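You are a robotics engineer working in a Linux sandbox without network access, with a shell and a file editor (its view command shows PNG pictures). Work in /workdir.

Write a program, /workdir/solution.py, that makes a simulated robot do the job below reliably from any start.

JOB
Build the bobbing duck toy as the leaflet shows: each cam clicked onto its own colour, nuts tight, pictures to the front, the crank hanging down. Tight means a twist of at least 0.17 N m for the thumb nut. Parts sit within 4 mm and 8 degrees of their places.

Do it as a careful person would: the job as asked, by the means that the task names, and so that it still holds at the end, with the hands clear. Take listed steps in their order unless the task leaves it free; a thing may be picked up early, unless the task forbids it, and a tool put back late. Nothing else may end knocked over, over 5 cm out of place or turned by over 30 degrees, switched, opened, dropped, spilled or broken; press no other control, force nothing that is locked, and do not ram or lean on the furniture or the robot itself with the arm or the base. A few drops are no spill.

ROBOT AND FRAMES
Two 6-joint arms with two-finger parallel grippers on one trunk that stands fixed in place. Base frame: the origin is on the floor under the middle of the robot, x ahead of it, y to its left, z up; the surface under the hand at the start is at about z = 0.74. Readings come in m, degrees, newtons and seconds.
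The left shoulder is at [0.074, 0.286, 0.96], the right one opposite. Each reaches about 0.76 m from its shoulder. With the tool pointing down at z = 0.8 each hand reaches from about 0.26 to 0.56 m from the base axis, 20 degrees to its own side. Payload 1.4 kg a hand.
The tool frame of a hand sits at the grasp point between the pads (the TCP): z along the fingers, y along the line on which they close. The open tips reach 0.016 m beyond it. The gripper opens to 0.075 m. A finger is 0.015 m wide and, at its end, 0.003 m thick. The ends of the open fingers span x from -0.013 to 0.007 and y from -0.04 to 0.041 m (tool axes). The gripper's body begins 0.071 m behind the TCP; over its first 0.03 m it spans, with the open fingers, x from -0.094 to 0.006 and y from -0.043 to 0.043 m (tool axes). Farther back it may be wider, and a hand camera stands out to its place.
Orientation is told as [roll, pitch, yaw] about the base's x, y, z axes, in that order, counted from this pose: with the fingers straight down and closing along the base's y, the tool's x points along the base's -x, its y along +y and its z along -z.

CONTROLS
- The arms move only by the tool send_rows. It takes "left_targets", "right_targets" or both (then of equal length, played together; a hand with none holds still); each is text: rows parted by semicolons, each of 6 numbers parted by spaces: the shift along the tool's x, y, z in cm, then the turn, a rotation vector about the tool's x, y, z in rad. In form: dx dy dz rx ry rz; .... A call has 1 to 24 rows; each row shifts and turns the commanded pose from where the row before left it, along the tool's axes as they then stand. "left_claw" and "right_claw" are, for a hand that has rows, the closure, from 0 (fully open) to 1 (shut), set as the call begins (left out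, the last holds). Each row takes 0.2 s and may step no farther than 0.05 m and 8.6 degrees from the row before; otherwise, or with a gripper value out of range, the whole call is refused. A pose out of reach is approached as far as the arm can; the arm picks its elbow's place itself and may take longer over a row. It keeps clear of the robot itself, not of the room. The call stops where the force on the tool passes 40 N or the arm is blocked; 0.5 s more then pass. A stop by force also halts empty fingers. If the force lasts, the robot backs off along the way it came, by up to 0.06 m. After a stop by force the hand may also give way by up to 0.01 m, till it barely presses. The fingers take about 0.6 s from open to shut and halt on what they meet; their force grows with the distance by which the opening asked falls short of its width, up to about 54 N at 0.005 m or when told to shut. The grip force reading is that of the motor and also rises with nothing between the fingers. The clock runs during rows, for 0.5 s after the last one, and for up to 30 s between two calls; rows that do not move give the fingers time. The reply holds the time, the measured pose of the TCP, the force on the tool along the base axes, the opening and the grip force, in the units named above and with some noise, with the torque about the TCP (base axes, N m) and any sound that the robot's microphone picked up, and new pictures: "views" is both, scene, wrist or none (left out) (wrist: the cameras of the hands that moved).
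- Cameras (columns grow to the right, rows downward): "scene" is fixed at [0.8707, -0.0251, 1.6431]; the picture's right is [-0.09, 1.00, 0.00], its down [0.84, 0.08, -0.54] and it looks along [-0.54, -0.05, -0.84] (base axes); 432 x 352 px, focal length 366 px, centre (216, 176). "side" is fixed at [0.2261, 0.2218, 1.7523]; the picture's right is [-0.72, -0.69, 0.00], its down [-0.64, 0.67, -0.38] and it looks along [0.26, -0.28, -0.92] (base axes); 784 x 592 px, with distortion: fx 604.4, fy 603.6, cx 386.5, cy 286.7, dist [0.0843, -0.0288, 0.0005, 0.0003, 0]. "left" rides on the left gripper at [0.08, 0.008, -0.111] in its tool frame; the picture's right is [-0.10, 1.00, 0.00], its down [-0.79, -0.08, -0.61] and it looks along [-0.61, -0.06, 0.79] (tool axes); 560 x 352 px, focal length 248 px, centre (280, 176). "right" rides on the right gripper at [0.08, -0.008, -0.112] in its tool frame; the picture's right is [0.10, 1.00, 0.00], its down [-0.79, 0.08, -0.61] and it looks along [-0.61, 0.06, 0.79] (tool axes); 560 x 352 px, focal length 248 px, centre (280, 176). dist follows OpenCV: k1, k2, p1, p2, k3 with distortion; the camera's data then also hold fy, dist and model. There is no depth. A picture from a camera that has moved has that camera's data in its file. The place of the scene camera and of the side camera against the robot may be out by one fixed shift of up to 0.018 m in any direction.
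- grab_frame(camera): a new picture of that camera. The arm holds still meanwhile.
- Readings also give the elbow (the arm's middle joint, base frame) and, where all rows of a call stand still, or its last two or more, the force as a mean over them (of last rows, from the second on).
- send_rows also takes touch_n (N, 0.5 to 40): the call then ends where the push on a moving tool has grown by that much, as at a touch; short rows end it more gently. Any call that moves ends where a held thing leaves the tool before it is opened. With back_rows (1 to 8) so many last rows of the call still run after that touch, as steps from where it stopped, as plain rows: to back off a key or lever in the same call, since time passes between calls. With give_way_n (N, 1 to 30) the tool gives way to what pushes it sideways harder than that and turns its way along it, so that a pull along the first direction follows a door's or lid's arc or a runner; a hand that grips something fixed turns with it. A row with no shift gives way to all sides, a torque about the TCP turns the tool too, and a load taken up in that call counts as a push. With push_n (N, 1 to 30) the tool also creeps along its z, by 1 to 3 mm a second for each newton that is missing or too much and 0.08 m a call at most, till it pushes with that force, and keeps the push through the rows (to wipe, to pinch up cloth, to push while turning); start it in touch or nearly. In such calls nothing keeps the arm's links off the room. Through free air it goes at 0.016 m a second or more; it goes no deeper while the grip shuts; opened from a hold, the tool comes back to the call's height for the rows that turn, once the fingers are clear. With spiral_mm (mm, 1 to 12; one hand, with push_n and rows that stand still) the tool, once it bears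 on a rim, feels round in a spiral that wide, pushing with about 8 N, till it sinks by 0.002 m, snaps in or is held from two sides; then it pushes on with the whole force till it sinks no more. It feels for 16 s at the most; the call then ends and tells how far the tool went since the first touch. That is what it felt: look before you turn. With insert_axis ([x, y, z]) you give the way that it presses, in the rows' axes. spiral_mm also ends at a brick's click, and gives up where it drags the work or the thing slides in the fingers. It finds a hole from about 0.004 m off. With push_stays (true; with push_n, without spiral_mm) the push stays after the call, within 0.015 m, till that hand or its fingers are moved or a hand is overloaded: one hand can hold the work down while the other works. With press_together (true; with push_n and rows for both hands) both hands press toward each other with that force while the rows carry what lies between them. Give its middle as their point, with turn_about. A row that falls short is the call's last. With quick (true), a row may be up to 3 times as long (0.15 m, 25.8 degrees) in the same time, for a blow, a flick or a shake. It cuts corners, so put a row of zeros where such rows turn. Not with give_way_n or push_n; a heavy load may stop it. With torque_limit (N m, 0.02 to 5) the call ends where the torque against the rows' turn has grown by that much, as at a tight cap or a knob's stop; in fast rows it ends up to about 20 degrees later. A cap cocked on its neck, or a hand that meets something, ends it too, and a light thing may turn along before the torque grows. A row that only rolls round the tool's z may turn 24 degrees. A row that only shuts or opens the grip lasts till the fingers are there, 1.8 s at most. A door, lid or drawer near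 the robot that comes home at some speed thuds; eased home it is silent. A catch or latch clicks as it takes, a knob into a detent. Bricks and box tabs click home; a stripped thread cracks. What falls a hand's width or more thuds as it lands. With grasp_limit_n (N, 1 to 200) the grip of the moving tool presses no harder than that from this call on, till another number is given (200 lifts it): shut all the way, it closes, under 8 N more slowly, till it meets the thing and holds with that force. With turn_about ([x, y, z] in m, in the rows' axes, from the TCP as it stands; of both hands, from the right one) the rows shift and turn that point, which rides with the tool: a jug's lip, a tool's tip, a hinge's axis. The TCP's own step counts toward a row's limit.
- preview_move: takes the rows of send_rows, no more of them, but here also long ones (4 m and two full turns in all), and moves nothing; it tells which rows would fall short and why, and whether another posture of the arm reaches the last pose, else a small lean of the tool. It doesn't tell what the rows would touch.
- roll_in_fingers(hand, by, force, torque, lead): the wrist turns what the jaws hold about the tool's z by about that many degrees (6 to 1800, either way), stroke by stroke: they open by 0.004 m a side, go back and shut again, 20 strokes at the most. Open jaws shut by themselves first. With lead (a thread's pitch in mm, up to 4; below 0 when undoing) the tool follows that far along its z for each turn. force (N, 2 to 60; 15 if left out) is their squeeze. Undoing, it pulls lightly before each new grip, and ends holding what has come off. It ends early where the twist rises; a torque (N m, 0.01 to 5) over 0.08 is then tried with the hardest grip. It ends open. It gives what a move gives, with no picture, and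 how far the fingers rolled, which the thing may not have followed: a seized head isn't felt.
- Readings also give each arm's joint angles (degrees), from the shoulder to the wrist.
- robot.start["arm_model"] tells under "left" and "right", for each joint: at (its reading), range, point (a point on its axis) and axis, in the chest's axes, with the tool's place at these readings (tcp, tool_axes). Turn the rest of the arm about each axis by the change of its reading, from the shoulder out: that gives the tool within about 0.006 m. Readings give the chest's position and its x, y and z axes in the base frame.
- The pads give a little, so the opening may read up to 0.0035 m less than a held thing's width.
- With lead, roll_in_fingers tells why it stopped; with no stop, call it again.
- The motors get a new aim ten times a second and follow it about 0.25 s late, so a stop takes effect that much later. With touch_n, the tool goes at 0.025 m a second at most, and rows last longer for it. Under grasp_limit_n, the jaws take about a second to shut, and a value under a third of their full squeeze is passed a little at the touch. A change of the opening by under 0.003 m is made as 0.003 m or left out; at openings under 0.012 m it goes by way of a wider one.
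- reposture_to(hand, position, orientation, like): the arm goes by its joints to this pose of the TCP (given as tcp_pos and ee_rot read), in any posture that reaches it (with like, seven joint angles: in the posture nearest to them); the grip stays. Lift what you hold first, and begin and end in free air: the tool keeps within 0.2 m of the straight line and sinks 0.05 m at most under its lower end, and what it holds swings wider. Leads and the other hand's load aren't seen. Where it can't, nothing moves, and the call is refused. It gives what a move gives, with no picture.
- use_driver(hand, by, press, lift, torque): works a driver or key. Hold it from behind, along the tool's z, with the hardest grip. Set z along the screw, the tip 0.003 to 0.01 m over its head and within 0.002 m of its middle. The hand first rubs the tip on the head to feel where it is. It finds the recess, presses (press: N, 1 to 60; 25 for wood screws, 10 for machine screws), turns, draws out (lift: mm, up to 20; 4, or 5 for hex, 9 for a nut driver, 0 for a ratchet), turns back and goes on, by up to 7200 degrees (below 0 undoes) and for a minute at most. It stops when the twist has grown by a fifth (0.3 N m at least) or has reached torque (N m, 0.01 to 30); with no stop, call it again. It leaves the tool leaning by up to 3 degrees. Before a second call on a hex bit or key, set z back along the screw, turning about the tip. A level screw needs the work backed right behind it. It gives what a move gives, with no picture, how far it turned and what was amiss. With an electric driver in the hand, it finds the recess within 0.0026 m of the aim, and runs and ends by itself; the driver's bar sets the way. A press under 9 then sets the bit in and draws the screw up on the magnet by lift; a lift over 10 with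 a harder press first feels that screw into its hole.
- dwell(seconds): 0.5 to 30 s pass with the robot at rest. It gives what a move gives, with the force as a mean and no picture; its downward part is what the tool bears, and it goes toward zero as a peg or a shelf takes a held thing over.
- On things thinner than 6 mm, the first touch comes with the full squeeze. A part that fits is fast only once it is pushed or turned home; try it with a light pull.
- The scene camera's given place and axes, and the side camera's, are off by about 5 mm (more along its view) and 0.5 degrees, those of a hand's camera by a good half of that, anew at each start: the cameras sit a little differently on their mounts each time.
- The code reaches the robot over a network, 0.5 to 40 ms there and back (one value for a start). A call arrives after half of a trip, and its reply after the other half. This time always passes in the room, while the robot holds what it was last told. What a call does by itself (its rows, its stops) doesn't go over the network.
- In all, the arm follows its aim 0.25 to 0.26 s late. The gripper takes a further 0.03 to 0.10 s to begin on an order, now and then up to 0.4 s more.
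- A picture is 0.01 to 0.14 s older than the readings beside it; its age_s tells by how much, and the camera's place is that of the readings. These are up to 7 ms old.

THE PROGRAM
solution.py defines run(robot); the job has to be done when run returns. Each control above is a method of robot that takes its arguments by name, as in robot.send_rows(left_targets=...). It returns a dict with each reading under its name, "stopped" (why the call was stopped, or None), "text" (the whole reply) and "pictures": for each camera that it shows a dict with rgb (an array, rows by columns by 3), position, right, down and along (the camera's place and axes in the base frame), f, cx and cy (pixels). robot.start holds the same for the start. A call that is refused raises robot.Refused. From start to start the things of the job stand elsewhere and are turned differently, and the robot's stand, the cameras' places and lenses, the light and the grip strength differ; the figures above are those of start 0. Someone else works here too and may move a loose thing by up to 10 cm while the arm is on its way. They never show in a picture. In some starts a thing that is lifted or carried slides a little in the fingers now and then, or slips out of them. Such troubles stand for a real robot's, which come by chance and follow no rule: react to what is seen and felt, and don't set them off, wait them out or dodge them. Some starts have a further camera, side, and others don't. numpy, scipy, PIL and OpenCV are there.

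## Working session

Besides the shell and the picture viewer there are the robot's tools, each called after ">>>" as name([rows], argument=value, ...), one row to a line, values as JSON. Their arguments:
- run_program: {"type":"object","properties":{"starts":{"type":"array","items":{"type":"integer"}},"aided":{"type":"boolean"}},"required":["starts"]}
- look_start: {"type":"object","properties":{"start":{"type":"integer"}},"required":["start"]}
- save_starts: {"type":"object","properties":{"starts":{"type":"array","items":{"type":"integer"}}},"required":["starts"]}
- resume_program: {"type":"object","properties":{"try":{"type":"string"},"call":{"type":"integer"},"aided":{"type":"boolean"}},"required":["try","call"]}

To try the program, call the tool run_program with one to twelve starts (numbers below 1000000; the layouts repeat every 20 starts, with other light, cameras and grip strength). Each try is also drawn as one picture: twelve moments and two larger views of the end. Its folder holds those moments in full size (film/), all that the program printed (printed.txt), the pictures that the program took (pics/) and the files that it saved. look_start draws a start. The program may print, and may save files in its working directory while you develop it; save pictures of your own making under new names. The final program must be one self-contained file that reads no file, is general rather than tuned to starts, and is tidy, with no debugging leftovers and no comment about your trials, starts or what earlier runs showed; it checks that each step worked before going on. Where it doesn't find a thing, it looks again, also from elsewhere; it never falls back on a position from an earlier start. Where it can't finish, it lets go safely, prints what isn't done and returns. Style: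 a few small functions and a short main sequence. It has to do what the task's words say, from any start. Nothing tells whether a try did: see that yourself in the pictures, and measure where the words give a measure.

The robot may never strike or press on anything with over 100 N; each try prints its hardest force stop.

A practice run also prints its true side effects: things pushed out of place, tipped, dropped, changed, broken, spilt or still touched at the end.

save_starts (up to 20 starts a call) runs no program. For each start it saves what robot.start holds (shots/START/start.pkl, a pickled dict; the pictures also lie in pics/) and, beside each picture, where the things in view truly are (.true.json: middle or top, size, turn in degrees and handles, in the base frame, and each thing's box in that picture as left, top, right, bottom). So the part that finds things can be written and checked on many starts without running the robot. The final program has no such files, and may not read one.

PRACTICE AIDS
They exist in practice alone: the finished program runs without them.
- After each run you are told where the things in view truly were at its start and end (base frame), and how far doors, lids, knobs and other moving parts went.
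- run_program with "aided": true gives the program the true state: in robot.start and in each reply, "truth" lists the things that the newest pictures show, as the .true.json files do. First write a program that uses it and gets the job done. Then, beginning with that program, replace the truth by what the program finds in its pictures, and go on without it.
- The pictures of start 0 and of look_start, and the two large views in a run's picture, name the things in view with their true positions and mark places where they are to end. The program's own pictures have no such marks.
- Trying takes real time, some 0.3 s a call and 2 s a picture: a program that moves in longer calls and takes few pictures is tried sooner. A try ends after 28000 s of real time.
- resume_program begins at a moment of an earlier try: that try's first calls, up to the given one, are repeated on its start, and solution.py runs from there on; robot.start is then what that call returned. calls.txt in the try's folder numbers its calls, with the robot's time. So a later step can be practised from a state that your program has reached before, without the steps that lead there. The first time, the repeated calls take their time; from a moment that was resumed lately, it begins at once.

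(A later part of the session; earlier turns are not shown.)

```bash
cd /workdir && cat src/35_search.py src/40_kinematics.py src/45_hand.py src/50_planning.py
```

```text
# -------------------------------------------------------------------- search

TABLE_X, TABLE_Y = (-215, 215), (-500, 500)


def tint(rgb):
    logs = np.log(np.asarray(rgb, np.float32) + 15)
    return (logs - logs[..., 1:2] * (1, 0.7, 1)).astype(np.float32)


@functools.lru_cache(maxsize=None)
def shades(paint):
    """The tints that a paint shows from shadow to glare."""
    glares = (0, 30, 60, 100, 150) if paint == "brass" else (0, 20)
    return cKDTree([tint(np.minimum(np.multiply(PAINTS[paint], light) + glare, 255))
                    for light in np.geomspace(0.35, 1.7, 16) for glare in glares])


def photo_tints(drawing):
    """The tint of each pixel, less the colour cast that the mat shows."""
    tints = tint(cv2.GaussianBlur(drawing.photo.rgb, None, 0.8))
    mat = (drawing.paints == "mat")[drawing.face]
    return tints - (np.median(tints[mat], axis=0) - tint(PAINTS["mat"])) * (1, 0, 1) if mat.sum() > 3000 else tints


def oddness(drawing, tints, wanted):
    """How unlike the drawn paint each of the wanted pixels looks."""
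    odd = np.zeros((HEIGHT, WIDTH))
    for paint in set(drawing.paints):
        mask = (drawing.paints == paint)[drawing.face] & wanted
        odd[mask] = shades(paint).query(tints[mask])[0]
    return odd


def likeness(drawing, body):
    """The share of a body's pixels that have the colour that is drawn there."""
    inside = cv2.erode(drawing.mask(body.name).astype(np.uint8), np.ones((3, 3))) > 0
    return (oddness(drawing, photo_tints(drawing), inside)[inside] < 0.2).sum() / (inside.sum() + 1)


def unexplained(drawing, shape, wanted):
    """The wanted pixels that the drawing does not explain, and those of them that have one of a shape's paints."""
    tints = photo_tints(drawing)
    odd = oddness(drawing, tints, wanted)
    mask = cv2.morphologyEx((odd > 0.16).astype(np.uint8), cv2.MORPH_OPEN, np.ones((4, 4))) > 0
    own = np.zeros_like(mask)
    own[mask] = np.min([shades(paint).query(tints[mask])[0] for paint in set(shape.paints) - {"hole"}], axis=0) < 0.15
    return mask, own


@functools.lru_cache(maxsize=None)
def resting_poses(shape):
    """The ways in which a shape can lie on a level top, with its middle over the origin."""
    poses, points = [], cloud_of(shape)
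    for rotation in [np.eye(3), turn(X, 180)] + [turn(axis, sign * 90) for axis in (X, Y) for sign in (1, -1)]:
        turned = points @ rotation.T
        middle, lowest = turned.mean(0), turned[:, 2].min()
        feet = turned[turned[:, 2] < lowest + 0.005 * np.linalg.norm(np.ptp(points, axis=0)), :2] - middle[:2]
        if min(feet.max(0).min(), -feet.min(0).max()) > 0.11 * (middle[2] - lowest):
            poses.append(pose(-np.r_[middle[:2], lowest], rotation))
    return poses


def silhouette(photo, shape, place, scale):
    """The shape's outline in a scaled photo, as a small picture with a border, and where its corner lies."""
    pixels = photo.project(apply(place, shape.corners)).clip(-WIDTH, 2 * WIDTH) * scale
    corner = np.floor(pixels.min(0)).astype(int) - 3
    picture = np.zeros(np.ceil(pixels.max(0) - corner + 4).astype(int)[::-1], np.uint8)
    spots = np.round((pixels - corner) * 16).astype(np.int32)
    for loops in shape.loops:
        cv2.fillPoly(picture, [spots[loop] for loop in loops], 1, shift=4)
    return picture, corner


def match_blob(drawing, shape, evidence, blob, level):
    """Scores and poses in which a shape, resting at a level, would cover a blob best."""
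    photo, size = drawing.photo, np.linalg.norm(np.ptp(shape.corners, axis=0))
    left, top, width, height = blob
    centre = np.array([left + width / 2, top + height / 2])
    scale = min(1.0, 45 * np.linalg.norm(photo.on_level(centre, level) - photo.pose[:3, 3]) / (size * photo.focal))
    border = 160
    small = np.pad(cv2.resize(evidence, None, fx=scale, fy=scale, interpolation=cv2.INTER_AREA), border)
    reach = int(min(max(width, height) * scale / 2 + 4, 40))
    matches = []
    for rest, yaw in itertools.product(resting_poses(shape), range(0, 360, 10)):
        middle = level + apply(rest, shape.corners)[:, 2].max() / 2
        place = pose((*photo.on_level(centre, middle)[:2], level), turn(Z, yaw)) @ rest
        picture, corner = silhouette(photo, shape, place, scale)
        template = (1.4 * picture - 0.4 * cv2.dilate(picture, np.ones((5, 5)))).astype(np.float32)
        u, v = (corner + border - reach).clip(0)
        window = small[v:v + len(picture) + 2 * reach, u:u + picture.shape[1] + 2 * reach]
        if min(np.subtract(window.shape, picture.shape)) >= 0:
            _, score, _, spot = cv2.minMaxLoc(cv2.matchTemplate(window, template, cv2.TM_CCORR))
            shift = photo.on_level(centre + (np.add(spot, (u, v)) - border - corner) / scale, middle) - photo.on_level(centre, middle)
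            matches.append((score / scale ** 2, shifted(place, shift)))
    return sorted(matches, key=lambda match: -match[0])


def sightings(drawing, shape):
    """For each patch of the shape's colours that the drawing does not explain: the likeliest poses."""
    photo = drawing.photo
    hidden = cv2.dilate((drawing.paints == "finger")[drawing.face].astype(np.uint8), np.ones((9, 9))) > 0
    mask, own = unexplained(drawing, shape, ~hidden)
    evidence = np.where(hidden, 0, 1.6 * mask + 0.4 * own - 1).astype(np.float32)
    near_own = cv2.dilate(cv2.morphologyEx(own.astype(np.uint8), cv2.MORPH_OPEN, np.ones((3, 3))), np.ones((9, 9)))
    _, _, boxes, centres = cv2.connectedComponentsWithStats(near_own * mask)
    smallest = np.prod(np.sort(np.ptp(shape.corners, axis=0))[:2])
    for box, centre in sorted(zip(boxes[1:], centres[1:]), key=lambda pair: -pair[0][4]):
        nearness = drawing.nearness[int(centre[1]), int(centre[0])]
        ground = apply(photo.pose, photo.rays(centre) / nearness) if nearness > 0 else photo.on_level(centre, -3)
        distance = apply(inverse(photo.pose), ground)[2]
        on_table = TABLE_X[0] < ground[0] < TABLE_X[1] and TABLE_Y[0] < ground[1] < TABLE_Y[1] and distance > 0
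        if on_table and box[4] * (distance / photo.focal) ** 2 > 0.35 * smallest:
            matches = []
            for level in {round(ground[2]), 0} if ground[2] > 1 else {round(ground[2])}:
                matches += match_blob(drawing, shape, evidence, box[:4], level)
            yield distinct(shape, sorted(matches, key=lambda match: -match[0]))


def distinct(shape, matches, count=4):
    """The best few poses that differ in where they put the shape's surface."""
    kept, trees = [], []
    for score, place in matches[:40]:
        points = apply(place, cloud_of(shape))
        if score > 0.6 * matches[0][0] > 0 and len(kept) < count and all(tree.query(points)[0].max() > 4 for tree in trees):
            kept.append((score, place))
            trees.append(cKDTree(points))
    return kept
# ---------------------------------------------------------------- kinematics

POINTING_DOWN = np.diag([-1.0, 1.0, -1.0])
UPPER_ARM, FOREARM, FOREARM_BEND = 264.0, np.hypot(245, 60), np.arctan2(60, 245)
WRIST_LINK, WRIST_IN_TOOL = 74.1, np.array([-44.0, 0.0, -166.2])
LOWER_LIMITS = np.radians([-140, -85, 34, -85, -85, -115])
UPPER_LIMITS = np.radians([140, 115, 172, 85, 85, 115])
ROW_UNITS, ROW_RESOLUTION = np.repeat([10.0, 1.0], 3), np.repeat([100, 10000], 3)
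SIDE = {"left": 1, "right": -1}


def arm_root(hand):
    return np.array([60.0, 300.0 * SIDE[hand], 960.0])


def forward(hand, joints):
    """The tool's pose in the base frame, and its six-by-six Jacobian."""
    links = ((0, 0, 0), (20, 0, 0), (0, 0, UPPER_ARM), (245, 0, 60), (0, 0, -WRIST_LINK), (0, 0, 0))
    angles = joints - np.radians([0, 0, 90, 90, 0, 0])
    frame, points, axes = pose(arm_root(hand)), [], []
    for link, axis, angle in zip(links, (Z, Y, Y, Y, X, Z), angles):
        frame = frame @ pose(link, turn(axis, np.degrees(angle)))
        points.append(frame[:3, 3])
        axes.append(frame[:3, :3] @ axis)
    tool = frame @ pose(rotation=POINTING_DOWN) @ pose(-WRIST_IN_TOOL)
    return tool, np.r_[np.cross(axes, tool[:3, 3] - points).T, np.transpose(axes)]


def joints_for(hand, tool):
    """The joint angles for one pose of the tool or for many; a stretched elbow where it is out of reach."""
    axes = tool[..., :3, :3]
    x, y, z = (axes @ WRIST_IN_TOOL + tool[..., :3, 3] - arm_root(hand)).T
    swing = np.arctan2(y, x)
    first, second, third = np.swapaxes((axes @ POINTING_DOWN).T, 0, 1)
    ahead, aside = np.cos(swing) * first + np.sin(swing) * second, np.cos(swing) * second - np.sin(swing) * first
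    pitch, lean, roll = np.arctan2(ahead[2], third[2]), -np.arcsin(aside[2].clip(-1, 1)), np.arctan2(aside[0], aside[1])
    out, up = np.hypot(x, y) - 20 + WRIST_LINK * np.sin(pitch), z + WRIST_LINK * np.cos(pitch)
    bend = np.arccos(np.clip((out ** 2 + up ** 2 - UPPER_ARM ** 2 - FOREARM ** 2) / (2 * UPPER_ARM * FOREARM), -1, 1))
    shoulder = np.arctan2(out, up) - np.arctan2(FOREARM * np.sin(bend), UPPER_ARM + FOREARM * np.cos(bend))
    elbow = bend + FOREARM_BEND
    return np.array([swing, shoulder, elbow, pitch + np.pi - shoulder - elbow, lean, roll]).T


def joint_leeway(joints):
    """How many degrees the joint nearest to its limit has left; those of an opening elbow count for little."""
    return np.degrees(np.minimum((joints - LOWER_LIMITS) * (1, 1, 0.3, 1, 1, 1), UPPER_LIMITS - joints).min(-1))


def raised(hand, joints, height):
    """Joint angles that hold the tool higher, and otherwise as nearly the same as their limits allow."""
    target = shifted(forward(hand, joints)[0], height * Z)
    exact = joints_for(hand, target)
    joints = exact.clip(LOWER_LIMITS, UPPER_LIMITS)
    weights = np.array([0.2, 0.2, 1, 60, 60, 60])
    for _ in range(0 if joint_leeway(exact) >= 0 else 5):
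        place, jacobian = forward(hand, joints)
        miss = np.r_[target[:3, 3] - place[:3, 3], rotvec(target[:3, :3] @ place[:3, :3].T)]
        joints = joints + lsq_linear(np.r_[jacobian * weights[:, None], 10 * np.eye(6)], np.r_[miss * weights, np.zeros(6)],
                                     (LOWER_LIMITS - joints, UPPER_LIMITS - joints), "bvls").x
    return joints


def read_joints(hand, reply):
    """The joint angles, from all the readings that tell of them."""
    side = SIDE[hand]
    told = np.radians(np.delete(reply[f"{hand}_joint angles"], 2) - np.array([0, 0, 0, 0, 90, 0]))
    joints = told * [-side, 1, 1, 1, side, side]
    tool, jacobian = forward(hand, joints)
    rotation = Rotation.from_euler("xyz", reply[f"{hand}_ee_rot"], degrees=True).as_matrix() @ POINTING_DOWN
    miss = np.r_[np.multiply(reply[f"{hand}_tcp_pos"], 1000) - tool[:3, 3], rotvec(rotation @ tool[:3, :3].T)]
    weights = np.r_[np.full(3, 1 / 0.1), np.full(3, 1 / 0.001)]
    rows = np.r_[jacobian * weights[:, None], np.eye(6) / 0.001]
    return joints + np.linalg.lstsq(rows, np.r_[miss * weights, np.zeros(6)], rcond=None)[0]


def rows_text(command, poses):
    """The rows that lead the commanded pose through the poses, and the pose that they leave it in."""
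    rows = []
    for place in poses:
        digits = difference(command, place) / ROW_UNITS * ROW_RESOLUTION
        step = np.round(digits) * (np.abs(digits).max() > 1) / ROW_RESOLUTION
        command = nudged(command, step * ROW_UNITS)
        rows.append(" ".join(f"{value:.4f}" for value in step))
    return "; ".join(rows), command


def joint_steps(start, end, degrees=3.0):
    count = int(np.degrees(np.linalg.norm((end - start) * (1, 1, 1, 0.8, 0.6, 0.5))) / degrees) + 1
    return list(np.linspace(start, end, count + 1)[1:])


def row_share(hand, start, end):
    """How much of a row's length it takes to get from some joint angles to others."""
    step = difference(forward(hand, start)[0], forward(hand, end)[0])
    return max(np.linalg.norm(step[:3]) / 42, np.degrees(np.linalg.norm(step[3:])) / 7.5)


def thinned(hand, path, corners):
    """The path without its start, in rows of a fair length that keep its corners."""
    rows = [path[0]]
    for i, joints in enumerate(path[1:], 1):
        if row_share(hand, rows[-1], joints) > 0.5 or i in corners or i == len(path) - 1:
            rows += [joints] * (1 + (i in corners))
    return rows[1:]
# --------------------------------------------------------------------- hands

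FRICTION_BAND = np.radians([0.3, 0.62, 0.36, 0.24, 0.26, 0.24])
BACKLASH = np.radians([0.1, 0, 0, 0, 0.03, 0])
FLEX = np.array([0.05, 0.05, 0.05, 0.09, 0.09, 0.09])
STIFFNESS = 1000 * np.array([80, 80, 80, 10, 10, 10])
STILL = np.radians(0.02)


class Trouble(Exception):
    """A step did not work out."""


class Calibration:
    """A Kalman filter for the errors of both arms' joint readings and for where the kit lies."""

    def __init__(self):
        self.offsets = {side: np.zeros(6) for side in SIDE}
        self.kit = pose((400, 0, MAT_HEIGHT))
        self.spread = np.diag(np.square(np.r_[np.full(12, np.radians(1.6)), 25, 25, 2, np.radians(3)]))
        self.columns = {"left": np.arange(6), "right": np.arange(6, 12)}

    def tool(self, side, joints):
        return inverse(self.kit) @ forward(side, joints + self.offsets[side])[0]

    def joints(self, side, tool):
        return joints_for(side, self.kit @ tool) - self.offsets[side]

    def slopes(self, side, joints):
        """How the tool's pose, in its own axes, changes with each of the unknowns."""
        place, jacobian = forward(side, joints + self.offsets[side])
        tool = inverse(self.kit) @ place
        slopes = np.zeros((6, 16))
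        slopes[:, self.columns[side]] = np.kron(np.eye(2), place[:3, :3].T) @ jacobian
        by_kit = np.r_[np.c_[np.eye(3), np.cross(Z, tool[:3, 3])], np.c_[np.zeros((3, 3)), Z]]
        slopes[:, 12:] = -np.kron(np.eye(2), tool[:3, :3].T) @ by_kit
        return slopes

    def tool_spread(self, side, joints):
        slopes = self.slopes(side, joints)
        return slopes @ self.spread @ slopes.T

    def moved(self, side, change):
        columns = self.columns[side]
        self.spread[columns, columns] += np.radians(0.2) ** 2 * min(np.linalg.norm(change), 1) + np.radians(0.015) ** 2

    def update(self, side, joints, tool, doubt):
        spread = self.tool_spread(side, joints)
        gain = self.spread @ self.slopes(side, joints).T @ inverse(spread)
        step = gain @ difference(self.tool(side, joints), tool)
        self.spread = self.spread - gain @ (spread - doubt) @ gain.T
        self.kit = nudged(self.kit, np.r_[step[12:15], 0, 0, step[15]])
        for name, columns in self.columns.items():
            self.offsets[name] = self.offsets[name] + step[columns]
        self.offsets[side] = joints_for(side, self.kit @ tool) - joints


def between(start, end, count):
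    """Poses at even steps along the straight way from one pose to another."""
    step = difference(start, end)
    return [nudged(start, step * part) for part in np.arange(1, count + 1) / count]


class Hand:
    """One arm: it moves its tool through the kit frame, allowing for the friction of its joints."""

    def __init__(self, robot, side, calibration):
        self.robot, self.side, self.calibration = robot, side, calibration
        self.sag = np.zeros(6)
        self.held, self.grasp, self.first_grasp, self.held_width = None, None, None, 0.0
        self.heard, self.twist = "", 0.0
        self.joints = read_joints(side, robot.start)
        self.read(robot.start)
        picture = robot.start["pictures"][side]
        axes = Rotation.from_matrix(np.c_[picture["right"], picture["down"], picture["along"]]).as_matrix()
        self.mount = inverse(forward(side, self.joints)[0]) @ pose(np.multiply(picture["position"], 1000), axes)
        self.mount_spread = covariance(2.5, 0.2)
        self.take_up_command()

    def read(self, reply, aim=None):
        motors = read_joints(self.side, reply)
        if aim is not None:
            strain = aim - self.sag - motors
            motors = motors - FLEX * (strain - strain.clip(-FRICTION_BAND, FRICTION_BAND))
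        joints = np.clip(self.joints, motors - BACKLASH, motors + BACKLASH)
        self.calibration.moved(self.side, joints - self.joints)
        self.joints, self.width = joints, 1000 * reply[f"{self.side}_gripper_width"]
        self.reply = reply
        self.heard += "".join(line for line in reply["text"].splitlines() if line.startswith("heard"))
        if self.held:
            self.held.pose = self.tool() @ inverse(self.grasp)

    def tool(self):
        return self.calibration.tool(self.side, self.joints)

    def joints_at(self, tool):
        return self.calibration.joints(self.side, tool)

    def leeway(self, tool):
        return joint_leeway(self.joints_at(tool))

    def allowed(self, tool, points):
        """Whether the robot, going by its own readings, sees points of the hand clear of its stand."""
        x, _, z = apply(forward(self.side, self.joints_at(tool) + self.sag)[0], points).T
        return not ((x < SHELF_FRONT + 6) & (z < SHELF_TOP + 3)).any()

    def take_up_command(self):
        """Sets the commanded pose to the one that holds the arm where it is."""
        self.aim = self.joints + self.sag
        self.command = forward(self.side, self.aim)[0]
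        angles = Rotation.from_matrix(self.command[:3, :3] @ POINTING_DOWN).as_euler("xyz", degrees=True)
        self.read(self.robot.reposture_to(hand=self.side, position=list(self.command[:3, 3] / 1000), orientation=list(angles)))

    def send(self, aims, **options):
        """Plays joint aims as rows; false if the robot stopped on the way."""
        length = 3 if options.get("quick") else 1
        aims = [part for a, b in zip([self.aim, *aims], aims)
                for part in np.linspace(a, b, int(row_share(self.side, a, b) / length) + 2)[1:]]
        for first in range(0, len(aims), 24):
            rows, command = rows_text(self.command, [forward(self.side, aim)[0] for aim in aims[first:first + 24]])
            reply = self.robot.send_rows(**{f"{self.side}_targets": rows}, **options)
            self.twist = reply[f"{self.side}_wrist_torque"][2]
            if reply["stopped"] or "out of reach" in reply["text"]:
                self.read(reply)
                self.take_up_command()
                self.check_hold()
                return False
            self.aim, self.command = aims[:first + 24][-1], command
            self.read(reply, self.aim)
            self.check_hold()
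        return True

    def check_hold(self):
        if self.held and self.width < 0.25 * self.held_width:
            part, self.held = self.held, None
            part.lose()
            raise Trouble(f"the {part.name} slipped out of the fingers")

    def lead(self, change, share=1.0):
        """How far ahead of the joints the aim has to be to keep them moving that way."""
        return self.sag + share * FRICTION_BAND * np.sign(change) * (np.abs(change) > STILL)

    def follow(self, path, weight=0.0, **options):
        """Moves through joint angles, bearing down with some newtons."""
        changes = np.diff([self.joints, *path], axis=0)
        aims = [(self.joints, self.lead(changes[0], 0.6))] if len(path) > 1 else []
        aims += [(joints, self.lead(change)) for joints, change in zip(path, changes)]
        return self.send([joints + lead + self.strain(joints, -weight * Z, PAD) for joints, lead in aims], **options)

    def line(self, target, step=15.0, **options):
        shift, angle = np.linalg.norm(difference(self.tool(), target).reshape(2, 3), axis=1)
        count = int(max(shift / step, np.degrees(angle) / min(step, 6))) + 1
        return self.follow([self.joints_at(tool) for tool in between(self.tool(), target, count)], **options)

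    def miss(self, target, tip):
        """How far the tool is from a target: at a point that it carries, and in degrees."""
        tool = self.tool()
        return apply(target, tip) - apply(tool, tip), np.degrees(rotvec(target[:3, :3] @ tool[:3, :3].T))

    def strain(self, joints, force, tip):
        """How far the aim has to lie beyond the joints for a point to push with a force."""
        place, jacobian = forward(self.side, joints + self.calibration.offsets[self.side])
        slopes = jacobian[:3] + np.cross(jacobian[3:].T, place[:3, :3] @ tip).T
        return slopes.T @ self.calibration.kit[:3, :3] @ force * (1 + FLEX) / STIFFNESS

    def push(self, target, force, tip, **options):
        """Aims at a target, and so far beyond it that a point would push there with a force."""
        aim = self.joints_at(target) + self.sag + self.strain(self.joints, force, tip)
        return self.send(list(np.linspace(self.aim, aim, 4)[1:]), **options)

    def relax(self):
        self.send([self.joints + self.sag])

    def settle(self, target, tip=PAD, within=0.9, tries=6):
        """Closes in on a target in free air, and learns meanwhile how far the arm sags."""
        for _ in range(tries):
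            shift, angles = self.miss(target, tip)
            if np.linalg.norm(shift * (1, 1, 0.5)) < within and np.linalg.norm(angles) < 0.6 * within:
                return True
            before, wanted = self.joints, self.joints_at(target)
            change = (wanted - before) * (np.abs(wanted - before) > 0.3 * FRICTION_BAND)
            self.follow([before + change])
            self.sag += 0.35 * (before + change - self.joints).clip(-FRICTION_BAND, FRICTION_BAND) * (change != 0)
        return False

    def cloud(self):
        """Points all over the gripper and what it holds."""
        points = gripper_cloud(round(self.width))
        return np.r_[points, apply(inverse(self.grasp), cloud_of(self.held.shape))] if self.held else points

    def set_opening(self, opening, **options):
        self.send([self.joints + self.sag] * 3, **{f"{self.side}_claw": float(np.clip(1 - opening / FULL_OPENING, 0, 1))}, **options)

    def hold(self, part, planned):
        """Notes how a part sits between the shut fingers: as it was seen, but squared up and centred by the pads."""
        step = difference(planned @ pose(PAD), inverse(part.pose) @ self.tool() @ pose(PAD)) * (1, 0, 1, 0, 1, 0)
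        self.held, self.grasp = part, nudged(planned @ pose(PAD), step) @ pose(-PAD)
        self.first_grasp, self.held_width = self.grasp, self.width

    def bodies(self):
        tool = self.tool()
        fingers = [Body(f"finger {self.side} {sign}", shape, tool @ pose(sign * self.width / 2 * Y)) for sign, shape in FINGERS.items()]
        return [Body(f"palm {self.side}", PALM, tool), *fingers]
# ------------------------------------------------------------------ planning

MAP_CORNER, MAP_SIZE = np.array([-400, -600]), (800, 1200)
MARGINS = (0, 1, 2, 3, 5, 7, 10, 14)
ROOMY = MARGINS[-1]
WAYS_OUT = [Z] + [turn(Z, heading) @ turn(Y, lean) @ Z for lean in (25, 50) for heading in range(0, 360, 45)]


@functools.lru_cache(maxsize=None)
def gripper_cloud(opening):
    fingers = [cloud_of(FINGERS[side]) + side * opening / 2 * Y for side in FINGERS]
    return np.concatenate(fingers + [PALM.cloud(7), WRIST.cloud(9)])


def upward_faces(bodies):
    """The faces that look up, from the lowest to the highest: height, outline on the map and paint."""
    faces = []
    for body in bodies:
        corners = apply(body.pose, body.shape.corners)
        for i in np.flatnonzero(body.shape.normals @ body.pose[2, :3] > 0.05):
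            loop = corners[body.shape.loops[i][0]]
            outline = np.round((loop[:, :2] - MAP_CORNER)[:, ::-1] * 16).astype(np.int32)
            faces.append((loop[:, 2].max(), outline, body.shape.paints[i]))
    return sorted(faces, key=lambda face: face[0])


class Relief:
    """The height of whatever stands on the table, to keep a hand that comes from above clear of it."""

    def __init__(self, bodies):
        heights = np.zeros(MAP_SIZE, np.float32)
        for height, outline, _ in upward_faces(bodies):
            cv2.fillPoly(heights, [outline], float(height), shift=4)
        self.layers = {margin: cv2.dilate(heights, cv2.getStructuringElement(cv2.MORPH_ELLIPSE, (2 * margin + 1,) * 2))
                       + margin for margin in MARGINS}

    def cells(self, points):
        return np.ravel_multi_index(np.round(points[:, :2] - MAP_CORNER).astype(int).T, MAP_SIZE, mode="clip")

    def shortfall(self, points, margin):
        """How much higher the points would have to be to keep that margin."""
        return (self.layers[margin].take(self.cells(points)) - points[:, 2]).max()

    def clearance(self, points):
        if points[:, 2].min() < 0:
            return -1
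        cells = self.cells(points)
        return max(itertools.takewhile(lambda margin: (self.layers[margin].take(cells) <= points[:, 2]).all(), MARGINS), default=-1)
```

```bash
cd /workdir && cat src/60_bench.py src/65_plans.py
```

```text
# --------------------------------------------------------------------- bench

ON_THE_MAT = covariance((1.5, 1.5, 0.1), (0.05, 0.05, 0.6))
RESTING = covariance((1.5, 1.5, 0.1), (0.25, 0.25, 3))
DISTURBED = covariance((5, 5, 1.5), (4, 4, 10))
HELD = covariance((0.5, 0.15, 0.5), (0.4, 0.8, 0.4))
ROLLED = covariance(0, (0, 1.5, 0))
SLIPPED = covariance((3, 0.3, 3), (0.7, 8, 0.7))
LOST = covariance(8, (3.5, 3.5, 2))


def greenness(rgb):
    rgb = np.asarray(rgb, np.float32)
    return np.clip(np.log((rgb[..., 1] + 10) / (rgb[..., 0] + 10)) / 0.2, -1, 1)


def upper_hull(heights):
    """The lowest curve that bends only downwards and lies over all the heights."""
    index = np.arange(len(heights))
    hull = np.array(heights, float)
    for i, j in itertools.combinations(index, 2):
        hull[i:j + 1] = np.maximum(hull[i:j + 1], np.interp(index[i:j + 1], (i, j), (heights[i], heights[j])))
    return hull


class Bench:
    """The two hands and what is known of the things before them."""

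    def __init__(self, robot):
        self.calibration = Calibration()
        self.hands = [Hand(robot, side, self.calibration) for side in SIDE]
        self.mat = Body("mat", Shape().box(np.mean(MAT_X), 0, np.ptp(MAT_X), np.ptp(MAT_Y), -3, 0, "mat"), np.eye(4))
        self.racks = Body("racks", racks_shape(), np.eye(4))
        self.leaflet = Body("leaflet", Shape().box(300, 0, 180, 500, 0, 80, "card").box(315, 0, 150, 500, 80, 320, "card"), np.eye(4))
        self.base = Body("base", base_shape(), np.eye(4))
        self.parts = kit_parts(self.base)

    def bodies(self):
        return [self.mat, self.racks, self.base] + [part for part in self.parts if part.pose is not None]

    def relief(self, *without):
        shelf = Body("shelf", shelf_shape(), inverse(self.calibration.kit))
        return Relief([body for body in self.bodies() + [self.leaflet, shelf] if body not in without])

    def mounted(self):
        return [part for part in self.parts if part.mounted]

    def holder(self, part):
        return next((hand for hand in self.hands if hand.held is part), None)

    def riders(self, body):
        return [rider for part in self.mounted() if part.parent is body for rider in (part, *self.riders(part))]

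    def move(self, body, place):
        change = place @ inverse(body.pose)
        for mover in (body, *self.riders(body)):
            mover.pose = change @ mover.pose

    def shaft_angle(self, shaft):
        return np.degrees(rotvec(inverse(self.base.pose) @ shaft.pose)[1])

    def turn_shaft(self, shaft, degrees):
        self.move(shaft, pose(shaft.pose[:3, 3], self.base.pose[:3, :3] @ turn(Y, degrees)))

    # Looking

    def photo(self, hand):
        hand.send([hand.aim], views="wrist")
        return Photo(hand.reply["pictures"][hand.side], hand.tool() @ hand.mount)

    def fit_mount(self, hand, photo):
        """Finds from the fingers in a photo how the camera sits on the hand."""
        gripper = hand.bodies()
        before, guess = photo.pose, Guess(photo, hand.mount_spread)
        if View(photo, self.bodies() + gripper).fit([guess], gripper[1:], 0.6, 3):
            hand.mount, hand.mount_spread = hand.mount @ inverse(before) @ photo.pose, guess.doubt * 4
        photo.pose = hand.tool() @ hand.mount

    def orient(self, hand, photo, lost=False):
        """Finds from a photo where the hand and the toy are, searching ever more widely."""
        gripper = hand.bodies()
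        view = View(photo, self.bodies() + gripper)
        riders = [photo, *gripper[1:]] + ([hand.held] if hand.held else [])
        near = self.calibration.tool_spread(hand.side, hand.joints)
        far = about(pose(hand.tool()[2, 3] * Z), LOST)
        for tool_spread, base_spread, tries in ((near, ON_THE_MAT, 2), (near, 100 * ON_THE_MAT, 4), (far, ON_THE_MAT, 12))[2 * lost:]:
            tool = Guess(gripper[0], tool_spread, riders)
            if view.fit([tool, Guess(self.base, base_spread, self.mounted())], [self.mat, self.racks, self.base], 0.72, tries):
                self.calibration.update(hand.side, hand.joints, gripper[0].pose, tool.doubt)
                return view
        raise Trouble(f"the {hand.side} camera does not make out the kit")

    def look(self, hand):
        view = self.orient(hand, self.photo(hand))
        if hand.held:
            self.check_grasp(hand, view)
        return view

    def check_grasp(self, hand, view):
        """Finds the held part between the fingers, where it may have slid."""
        part, pads, before = hand.held, hand.first_grasp @ pose(PAD), hand.grasp
        part.pose = hand.tool() @ inverse(hand.first_grasp)
        guess = Guess(part, about(pads, HELD) + ROLLED * (part.kind in ("cam", "shaft")))
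        if not view.fit([guess], [part], 0.6) or guess.surprise() > 6:
            part.pose = hand.tool() @ inverse(hand.first_grasp)
            if not view.fit([Guess(part, about(pads, SLIPPED))], [part], 0.6, 8) and likeness(view.drawing, part) < 0.7:
                self.find_grasp(hand, view)
            hand.first_grasp = inverse(part.pose) @ hand.tool()
        hand.grasp = inverse(part.pose) @ hand.tool()
        shift, angle = np.linalg.norm(difference(before @ pose(PAD), hand.grasp @ pose(PAD)).reshape(2, 3), axis=1)
        if shift > 4 or np.degrees(angle) > 6:
            raise Trouble(f"the {part.name} has slid in the fingers")

    def find_grasp(self, hand, view):
        """Finds a part that has swung round between the pads."""
        part, best = hand.held, (0, None)
        for angle in range(0, 360, 15):
            grasp = hand.first_grasp @ tilted(PAD, angle)
            part.pose = hand.tool() @ inverse(grasp)
            if view.fit([Guess(part, about(grasp @ pose(PAD), 2 * SLIPPED))], [part], 0.55, 2):
                best = max(best, (view.share(part) + 0.3 * likeness(view.drawing, part), part.pose), key=lambda pair: pair[0])
        if best[0] < 0.75:
            raise Trouble(f"the {part.name} is not seen between the fingers")
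        part.pose = best[1]

    def confirm(self, view, part, *spreads):
        """Fits a part to a view; false if it is not about where it was thought to be."""
        for spread in spreads or (level(part, RESTING), level(part, DISTURBED)):
            guess = Guess(part, spread, self.riders(part))
            before = guess.state()
            if view.fit([guess], [part], 0.6, 3) and likeness(view.drawing, part) > 0.4:
                return True
            guess.restore(before)
        return False

    def find_turn(self, view, shaft):
        """Finds how far the shaft has turned in its bearings, by the edges that turn with it."""
        angles, scores = np.arange(-42, 43, 3), []
        for angle in angles:
            self.turn_shaft(shaft, angle)
            view.redraw()
            sets = [Edges(view.drawing, body, 1, 1.5) for body in (shaft, *self.riders(shaft))]
            response = np.concatenate([edges.response[np.abs(edges.slopes(shaft.pose)[:, 4]) > 3, 2] for edges in sets])
            scores.append((response / (response + 15) - 0.3).sum() - abs(angle) / 20)
        weights = np.exp((scores - np.max(scores)) / 1.5) * (np.abs(angles - angles[np.argmax(scores)]) < 7)
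        angle = np.average(angles, weights=weights)
        self.turn_shaft(shaft, angle)
        return angle

    def find_shaft(self, view, shaft):
        self.confirm(view, shaft, covariance((0.4, 0.8, 0.1), (0.05, 5, 0.2)))
        self.find_turn(view, shaft)
        self.confirm(view, shaft, covariance((0.3, 0.6, 0.1), (0.05, 2, 0.2)))

    def search(self, view, part):
        """Looks all over a view for a part; what lay where it was thought to be is forgotten if it is found."""
        before = part.pose
        view.bodies = [body for body in view.bodies if body is not part]
        view.redraw()
        candidates = [place for matches in sightings(view.drawing, part.shape) for _, place in matches]
        view.bodies.append(part)
        best = 0, before
        for part.pose in candidates:
            if view.fit([Guess(part, level(part, 4 * RESTING))], [part], 0.65) and likeness(view.drawing, part) > 0.5:
                best = max(best, (view.share(part) + 0.05 * (part.pose[2, 2] > 0.9), part.pose), key=lambda pair: pair[0])
        part.pose = best[1]
        view.bodies = [body for body in view.bodies if body.pose is not None]
        view.redraw()
        return best[0] > 0

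    def match_mat(self, hand, photo):
        """Moves a photo's pose over the table to where the green of the mat matches best."""
        cell = 4
        spots = np.moveaxis(np.mgrid[-400:400:cell, -600:600:cell, 0:1], 0, -1)[:, :, 0]
        pixels = photo.project(spots)
        seen = (apply(inverse(photo.pose), spots)[..., 2] > NEAR) & (np.abs(pixels - photo.centre) < photo.centre).all(-1)
        ground = greenness(photo.colours(pixels)) * seen * (Drawing(photo, hand.bodies()).face_at(pixels) == 0)
        plan = np.full(MAP_SIZE, -1, np.float32)
        for _, outline, paint in upward_faces(self.bodies()):
            cv2.fillPoly(plan, [outline], float(greenness(PAINTS[paint])), shift=4)
        plan = plan[::cell, ::cell]
        plan[np.abs(spots[..., 0] + 10) > 200] = plan[np.abs(spots[..., 1]) > 430] = 0
        padded = np.pad(ground.astype(np.float32), 60)
        matches = []
        for yaw in range(-30, 31, 2):
            turned = cv2.warpAffine(plan, cv2.getRotationMatrix2D((150, 100), yaw, 1), plan.shape[::-1])
            _, score, _, (j, i) = cv2.minMaxLoc(cv2.matchTemplate(padded, turned, cv2.TM_CCORR))
            matches.append((score, (i - 60) * cell, (j - 60) * cell, yaw))
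        _, x, y, yaw = max(matches)
        return pose((x, y, 0), turn(Z, yaw))

    def find_kit(self, hand):
        """Finds the kit in this hand's camera, from one place after another."""
        for x, y in ((320, 150), (300, 60), (340, 250), (280, 200)):
            place = pose((x, y * SIDE[hand.side], 950), turn(Y, -8) @ POINTING_DOWN)
            hand.follow(joint_steps(hand.joints, joints_for(hand.side, place)))
            photo = self.photo(hand)
            self.fit_mount(hand, photo)
            tool = inverse(self.match_mat(hand, photo)) @ hand.tool()
            self.calibration.update(hand.side, hand.joints, tool, self.calibration.tool_spread(hand.side, hand.joints) * 0.9)
            photo.pose = hand.tool() @ hand.mount
            with contextlib.suppress(Trouble):
                return self.orient(hand, photo, lost=True)
        raise Trouble("the kit was not found")

    # Moving

    def way_out(self, hand, tool, relief):
        """The nearest pose with room all round, along a straight way that never gets tighter."""
        points = apply(tool, hand.cloud())
        first = relief.clearance(points)
        best, shift = (first, 0), np.zeros(3)
        for direction in WAYS_OUT:
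            room = first
            for distance in range(5, 200, 5):
                cost = distance * (1 if direction is Z else 1.6)
                before, room = room, relief.clearance(points + distance * direction)
                if (ROOMY, -cost) <= best or room < before or hand.leeway(shifted(tool, distance * direction)) < -1:
                    break
                if (room, -cost) > best:
                    best, shift = (room, -cost), distance * direction
        return shifted(tool, shift)

    def way_over(self, hand, start, end, relief):
        """Joint angles that lead up from the start, over everything in between, and down to the end."""
        route = [start] + joint_steps(start, end, 1.5)
        lifts = np.zeros(len(route))
        for _ in range(6):
            path = [raised(hand.side, joints, lift) for joints, lift in zip(route, lifts)]
            short = [relief.shortfall(apply(self.calibration.tool(hand.side, joints), hand.cloud()), ROOMY) for joints in path]
            if max(short) < 1:
                break
            lifts = upper_hull(lifts + np.maximum(short, 0))
        rise, sink = ([raised(hand.side, route[k], lift) for lift in np.arange(0, lifts[k], 15)] for k in (0, -1))
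        return rise + path + sink[::-1], (len(rise), len(rise) + len(path) - 1)

    def travel(self, hand, joints, relief):
        """Moves out of where the hand is, and over everything to the joint angles."""
        out = self.way_out(hand, hand.tool(), relief)
        leaving = [hand.joints] + [hand.joints_at(tool) for tool in between(hand.tool(), out, 8)]
        path, corners = self.way_over(hand, leaving[-1], joints, relief)
        corners = [len(leaving) + i for i in (0, *corners)]
        if not hand.follow(thinned(hand.side, leaving + path, corners)):
            raise Trouble(f"the {hand.side} arm was stopped: {hand.reply['stopped'] or 'out of reach'}")

    def come_near(self, hand, target):
        """Brings a hand to the nearest roomy place by a target, and tells where that lies from the target."""
        for other in self.hands:
            if other is not hand:
                self.park(other)
        relief = self.relief(hand.held)
        roomy = self.way_out(hand, target, relief)
        self.travel(hand, hand.joints_at(roomy), relief)
        return (roomy - target)[:3, 3]

    def park(self, hand):
        rest = joints_for(hand.side, pose((300, 420 * SIDE[hand.side], 990), turn(Y, -10) @ POINTING_DOWN))
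        if np.abs(hand.joints - rest).max() > 0.1:
            self.travel(hand, rest, self.relief(hand.held))
# --------------------------------------------------------------------- plans

SPARE_OPENING, PARTING = 14.0, 5.0
ANGLES = range(0, 360, 10)
SPOTS = ((-90, -165), (60, -165), (110, 15), (-135, 0), (-140, 160), (0, 150), (-100, -280), (30, -280))


class Place:
    """Where a part is to be put: a pose that rides on a body, and how far the part slides in there."""

    def __init__(self, body, offset, depth, merit=1.0):
        self.body, self.offset, self.depth, self.merit = body, offset, depth, merit

    def pose(self, height=0.0, aside=(0, 0)):
        return self.body.pose @ pose((*aside, height)) @ self.offset

    def height(self, part):
        return (inverse(self.body.pose) @ part.pose)[2, 3] - self.offset[2, 3]


def goals(part):
    """Where a part is let go: cards before the toy are only set in, leaning away from it, and nuts on their thread."""
    if part.kind in ("bulrush", "frog"):
        return [Place(part.parent, part.goal @ pose(height * Z) @ tilted(-TAB * Z, -lean), TAB - height, merit)
                for height, lean, merit in ((6, 3, 1.0), (8, 7, 0.8), (10, 10, 0.5))]
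    short = THREAD * (part.kind == "nut")
    return [Place(part.parent, shifted(home, short * Z), part.depth - short) for home in part.homes()]


class Plan:
    """One way to carry a part: the hand, its pose on the part as it shuts and as it holds, the width, and the place."""

    def __init__(self, hand, approach, grasp, width, place):
        self.hand, self.approach, self.grasp, self.width, self.place = hand, approach, grasp, width, place


class Planner:
    """Rates all the ways in which either hand can hold a part, and finds a way for it to its goal."""

    def __init__(self, bench, part, grips=None):
        self.bench, self.part, self.holder = bench, part, bench.holder(part)
        self.surroundings = bench.relief(part)
        rings = [(self.holder.grasp, self.holder.held_width + 1, 0, 0)] if self.holder else []
        for (rank, (point, closing, width)), sign, shallow in itertools.product(enumerate(grips or part.grips), (1, -1), (0, 3.5)):
            across = sign * np.array(closing, float)
            along = (across * across[2] - Z) / np.linalg.norm(across * across[2] - Z)
            grasp = pose(point, np.c_[np.cross(across, along), across, along]) @ pose(-PAD)
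            rings.append((grasp, width, 2 * min(rank, 3) * (part.kind != "nut") + 1.5 * shallow, shallow))
        grasps = [(grasp @ tilted(PAD, angle) @ pose(-shallow * Z), width, cost)
                  for grasp, width, cost, shallow in rings for angle in ANGLES]
        self.grasps, self.widths, self.costs = (np.array(column) for column in zip(*grasps))

    def rate(self, place, spare, rise, wanted=True):
        """For each hand and grasp, how much reach and room there is with the part in a pose; nought for none."""
        tools = place @ self.grasps
        leeway = np.min([[hand.leeway(shifted(tools, lift * Z)) for hand in self.bench.hands] for lift in (0, rise)], axis=0)
        possible = (leeway > 0) & (tools[:, 2, 2] < -0.45) & wanted
        room = np.zeros(possible.shape)
        for i in np.flatnonzero(possible.any(0)):
            points = gripper_cloud(round(min(self.widths[i] + spare, FULL_OPENING)))
            room[:, i] = self.surroundings.clearance(apply(tools[i], points))
            if room[0, i] >= 1 and (self.bench.calibration.kit @ tools[i])[0, 3] < SHELF_FRONT + 200:
                room[:, i] *= [hand.allowed(tools[i], points) for hand in self.bench.hands]
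        lean = np.degrees(np.arccos(-tools[:, 2, 2].clip(-1, 1)))
        return (20 + leeway.clip(0, 8) + 1.5 * room.clip(0, 5) - 0.06 * lean - self.costs) * (possible & (room >= 1))

    def rate_taking(self, place):
        return self.rate(place, SPARE_OPENING, 25)

    def rate_putting(self, place):
        upright = self.grasps[:, 2, 2] < -0.998 if self.part.kind == "nut" else True
        rating = place.merit * self.rate(place.pose(), PARTING, place.depth + 8, upright)
        for tilt in (-20, 10) if self.part.kind == "cam" and place.depth else ():
            tools = place.body.pose @ pose(rotation=turn(Y, tilt)) @ pose((place.depth + 5) * Z) @ place.offset @ self.grasps
            rating *= np.where([hand.leeway(tools) > 0 for hand in self.bench.hands], 1, 0.3)
        return rating

    def rate_dropping(self, place):
        """As for putting, but a stout part may also be let go leaning by one step of the grasps' angles."""
        ratings = self.rate_putting(place).reshape(2, -1, len(ANGLES))
        leaning = np.maximum(np.roll(ratings, 1, 2), np.roll(ratings, -1, 2)) * 0.5 * (self.part.kind in ("cam", "duck"))
        return np.maximum(ratings, leaning).reshape(2, -1)

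    def stops(self):
        """The places where the part could be put down to take it anew."""
        for spot, rest, yaw in itertools.product(SPOTS, resting_poses(self.part.shape), range(0, 360, 30)):
            place = Place(self.bench.mat, pose((*spot, 0), turn(Z, yaw)) @ rest, 0)
            if self.surroundings.clearance(apply(place.pose(20), cloud_of(self.part.shape)) * (1, 1, 0) + 14 * Z) >= ROOMY:
                yield place

    def plan(self):
        """The first move of the shortest way to the goal."""
        skews = [tilted(10 * Z, degrees) for degrees in ((0, 5, 10) if self.part.kind == "deck" else (0,))]
        starts = np.array([self.rate_taking(self.part.pose @ skew) * 0.85 ** i for i, skew in enumerate(skews)])
        if self.holder:
            starts[:] = 0
            starts[0, self.bench.hands.index(self.holder), 0] = 40
        start = starts.max(0)
        ends = [(place, self.rate_putting(place)) for place in goals(self.part)]
        stops = None
        for _ in range(4):
            ratings = np.array([np.minimum(start, rating) * (1 + 0.001 * (start + rating)) for _, rating in ends])
            if ratings.max() > 0:
                end, hand, i = np.unravel_index(ratings.argmax(), ratings.shape)
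                approach = skews[starts[:, hand, i].argmax()] @ self.grasps[i]
                return Plan(self.bench.hands[hand], approach, self.grasps[i], self.widths[i], ends[end][0])
            if stops is None:
                stops = [(place, self.rate_taking(place.pose()), self.rate_dropping(place)) for place in self.stops()]
            if not stops:
                break
            onward = np.max([rating for _, rating in ends], axis=0)
            ends = [(place, np.minimum(putting, np.minimum(taking, onward).max())) for place, taking, putting in stops]
        raise Trouble(f"no way was found to carry the {self.part.name}")
```

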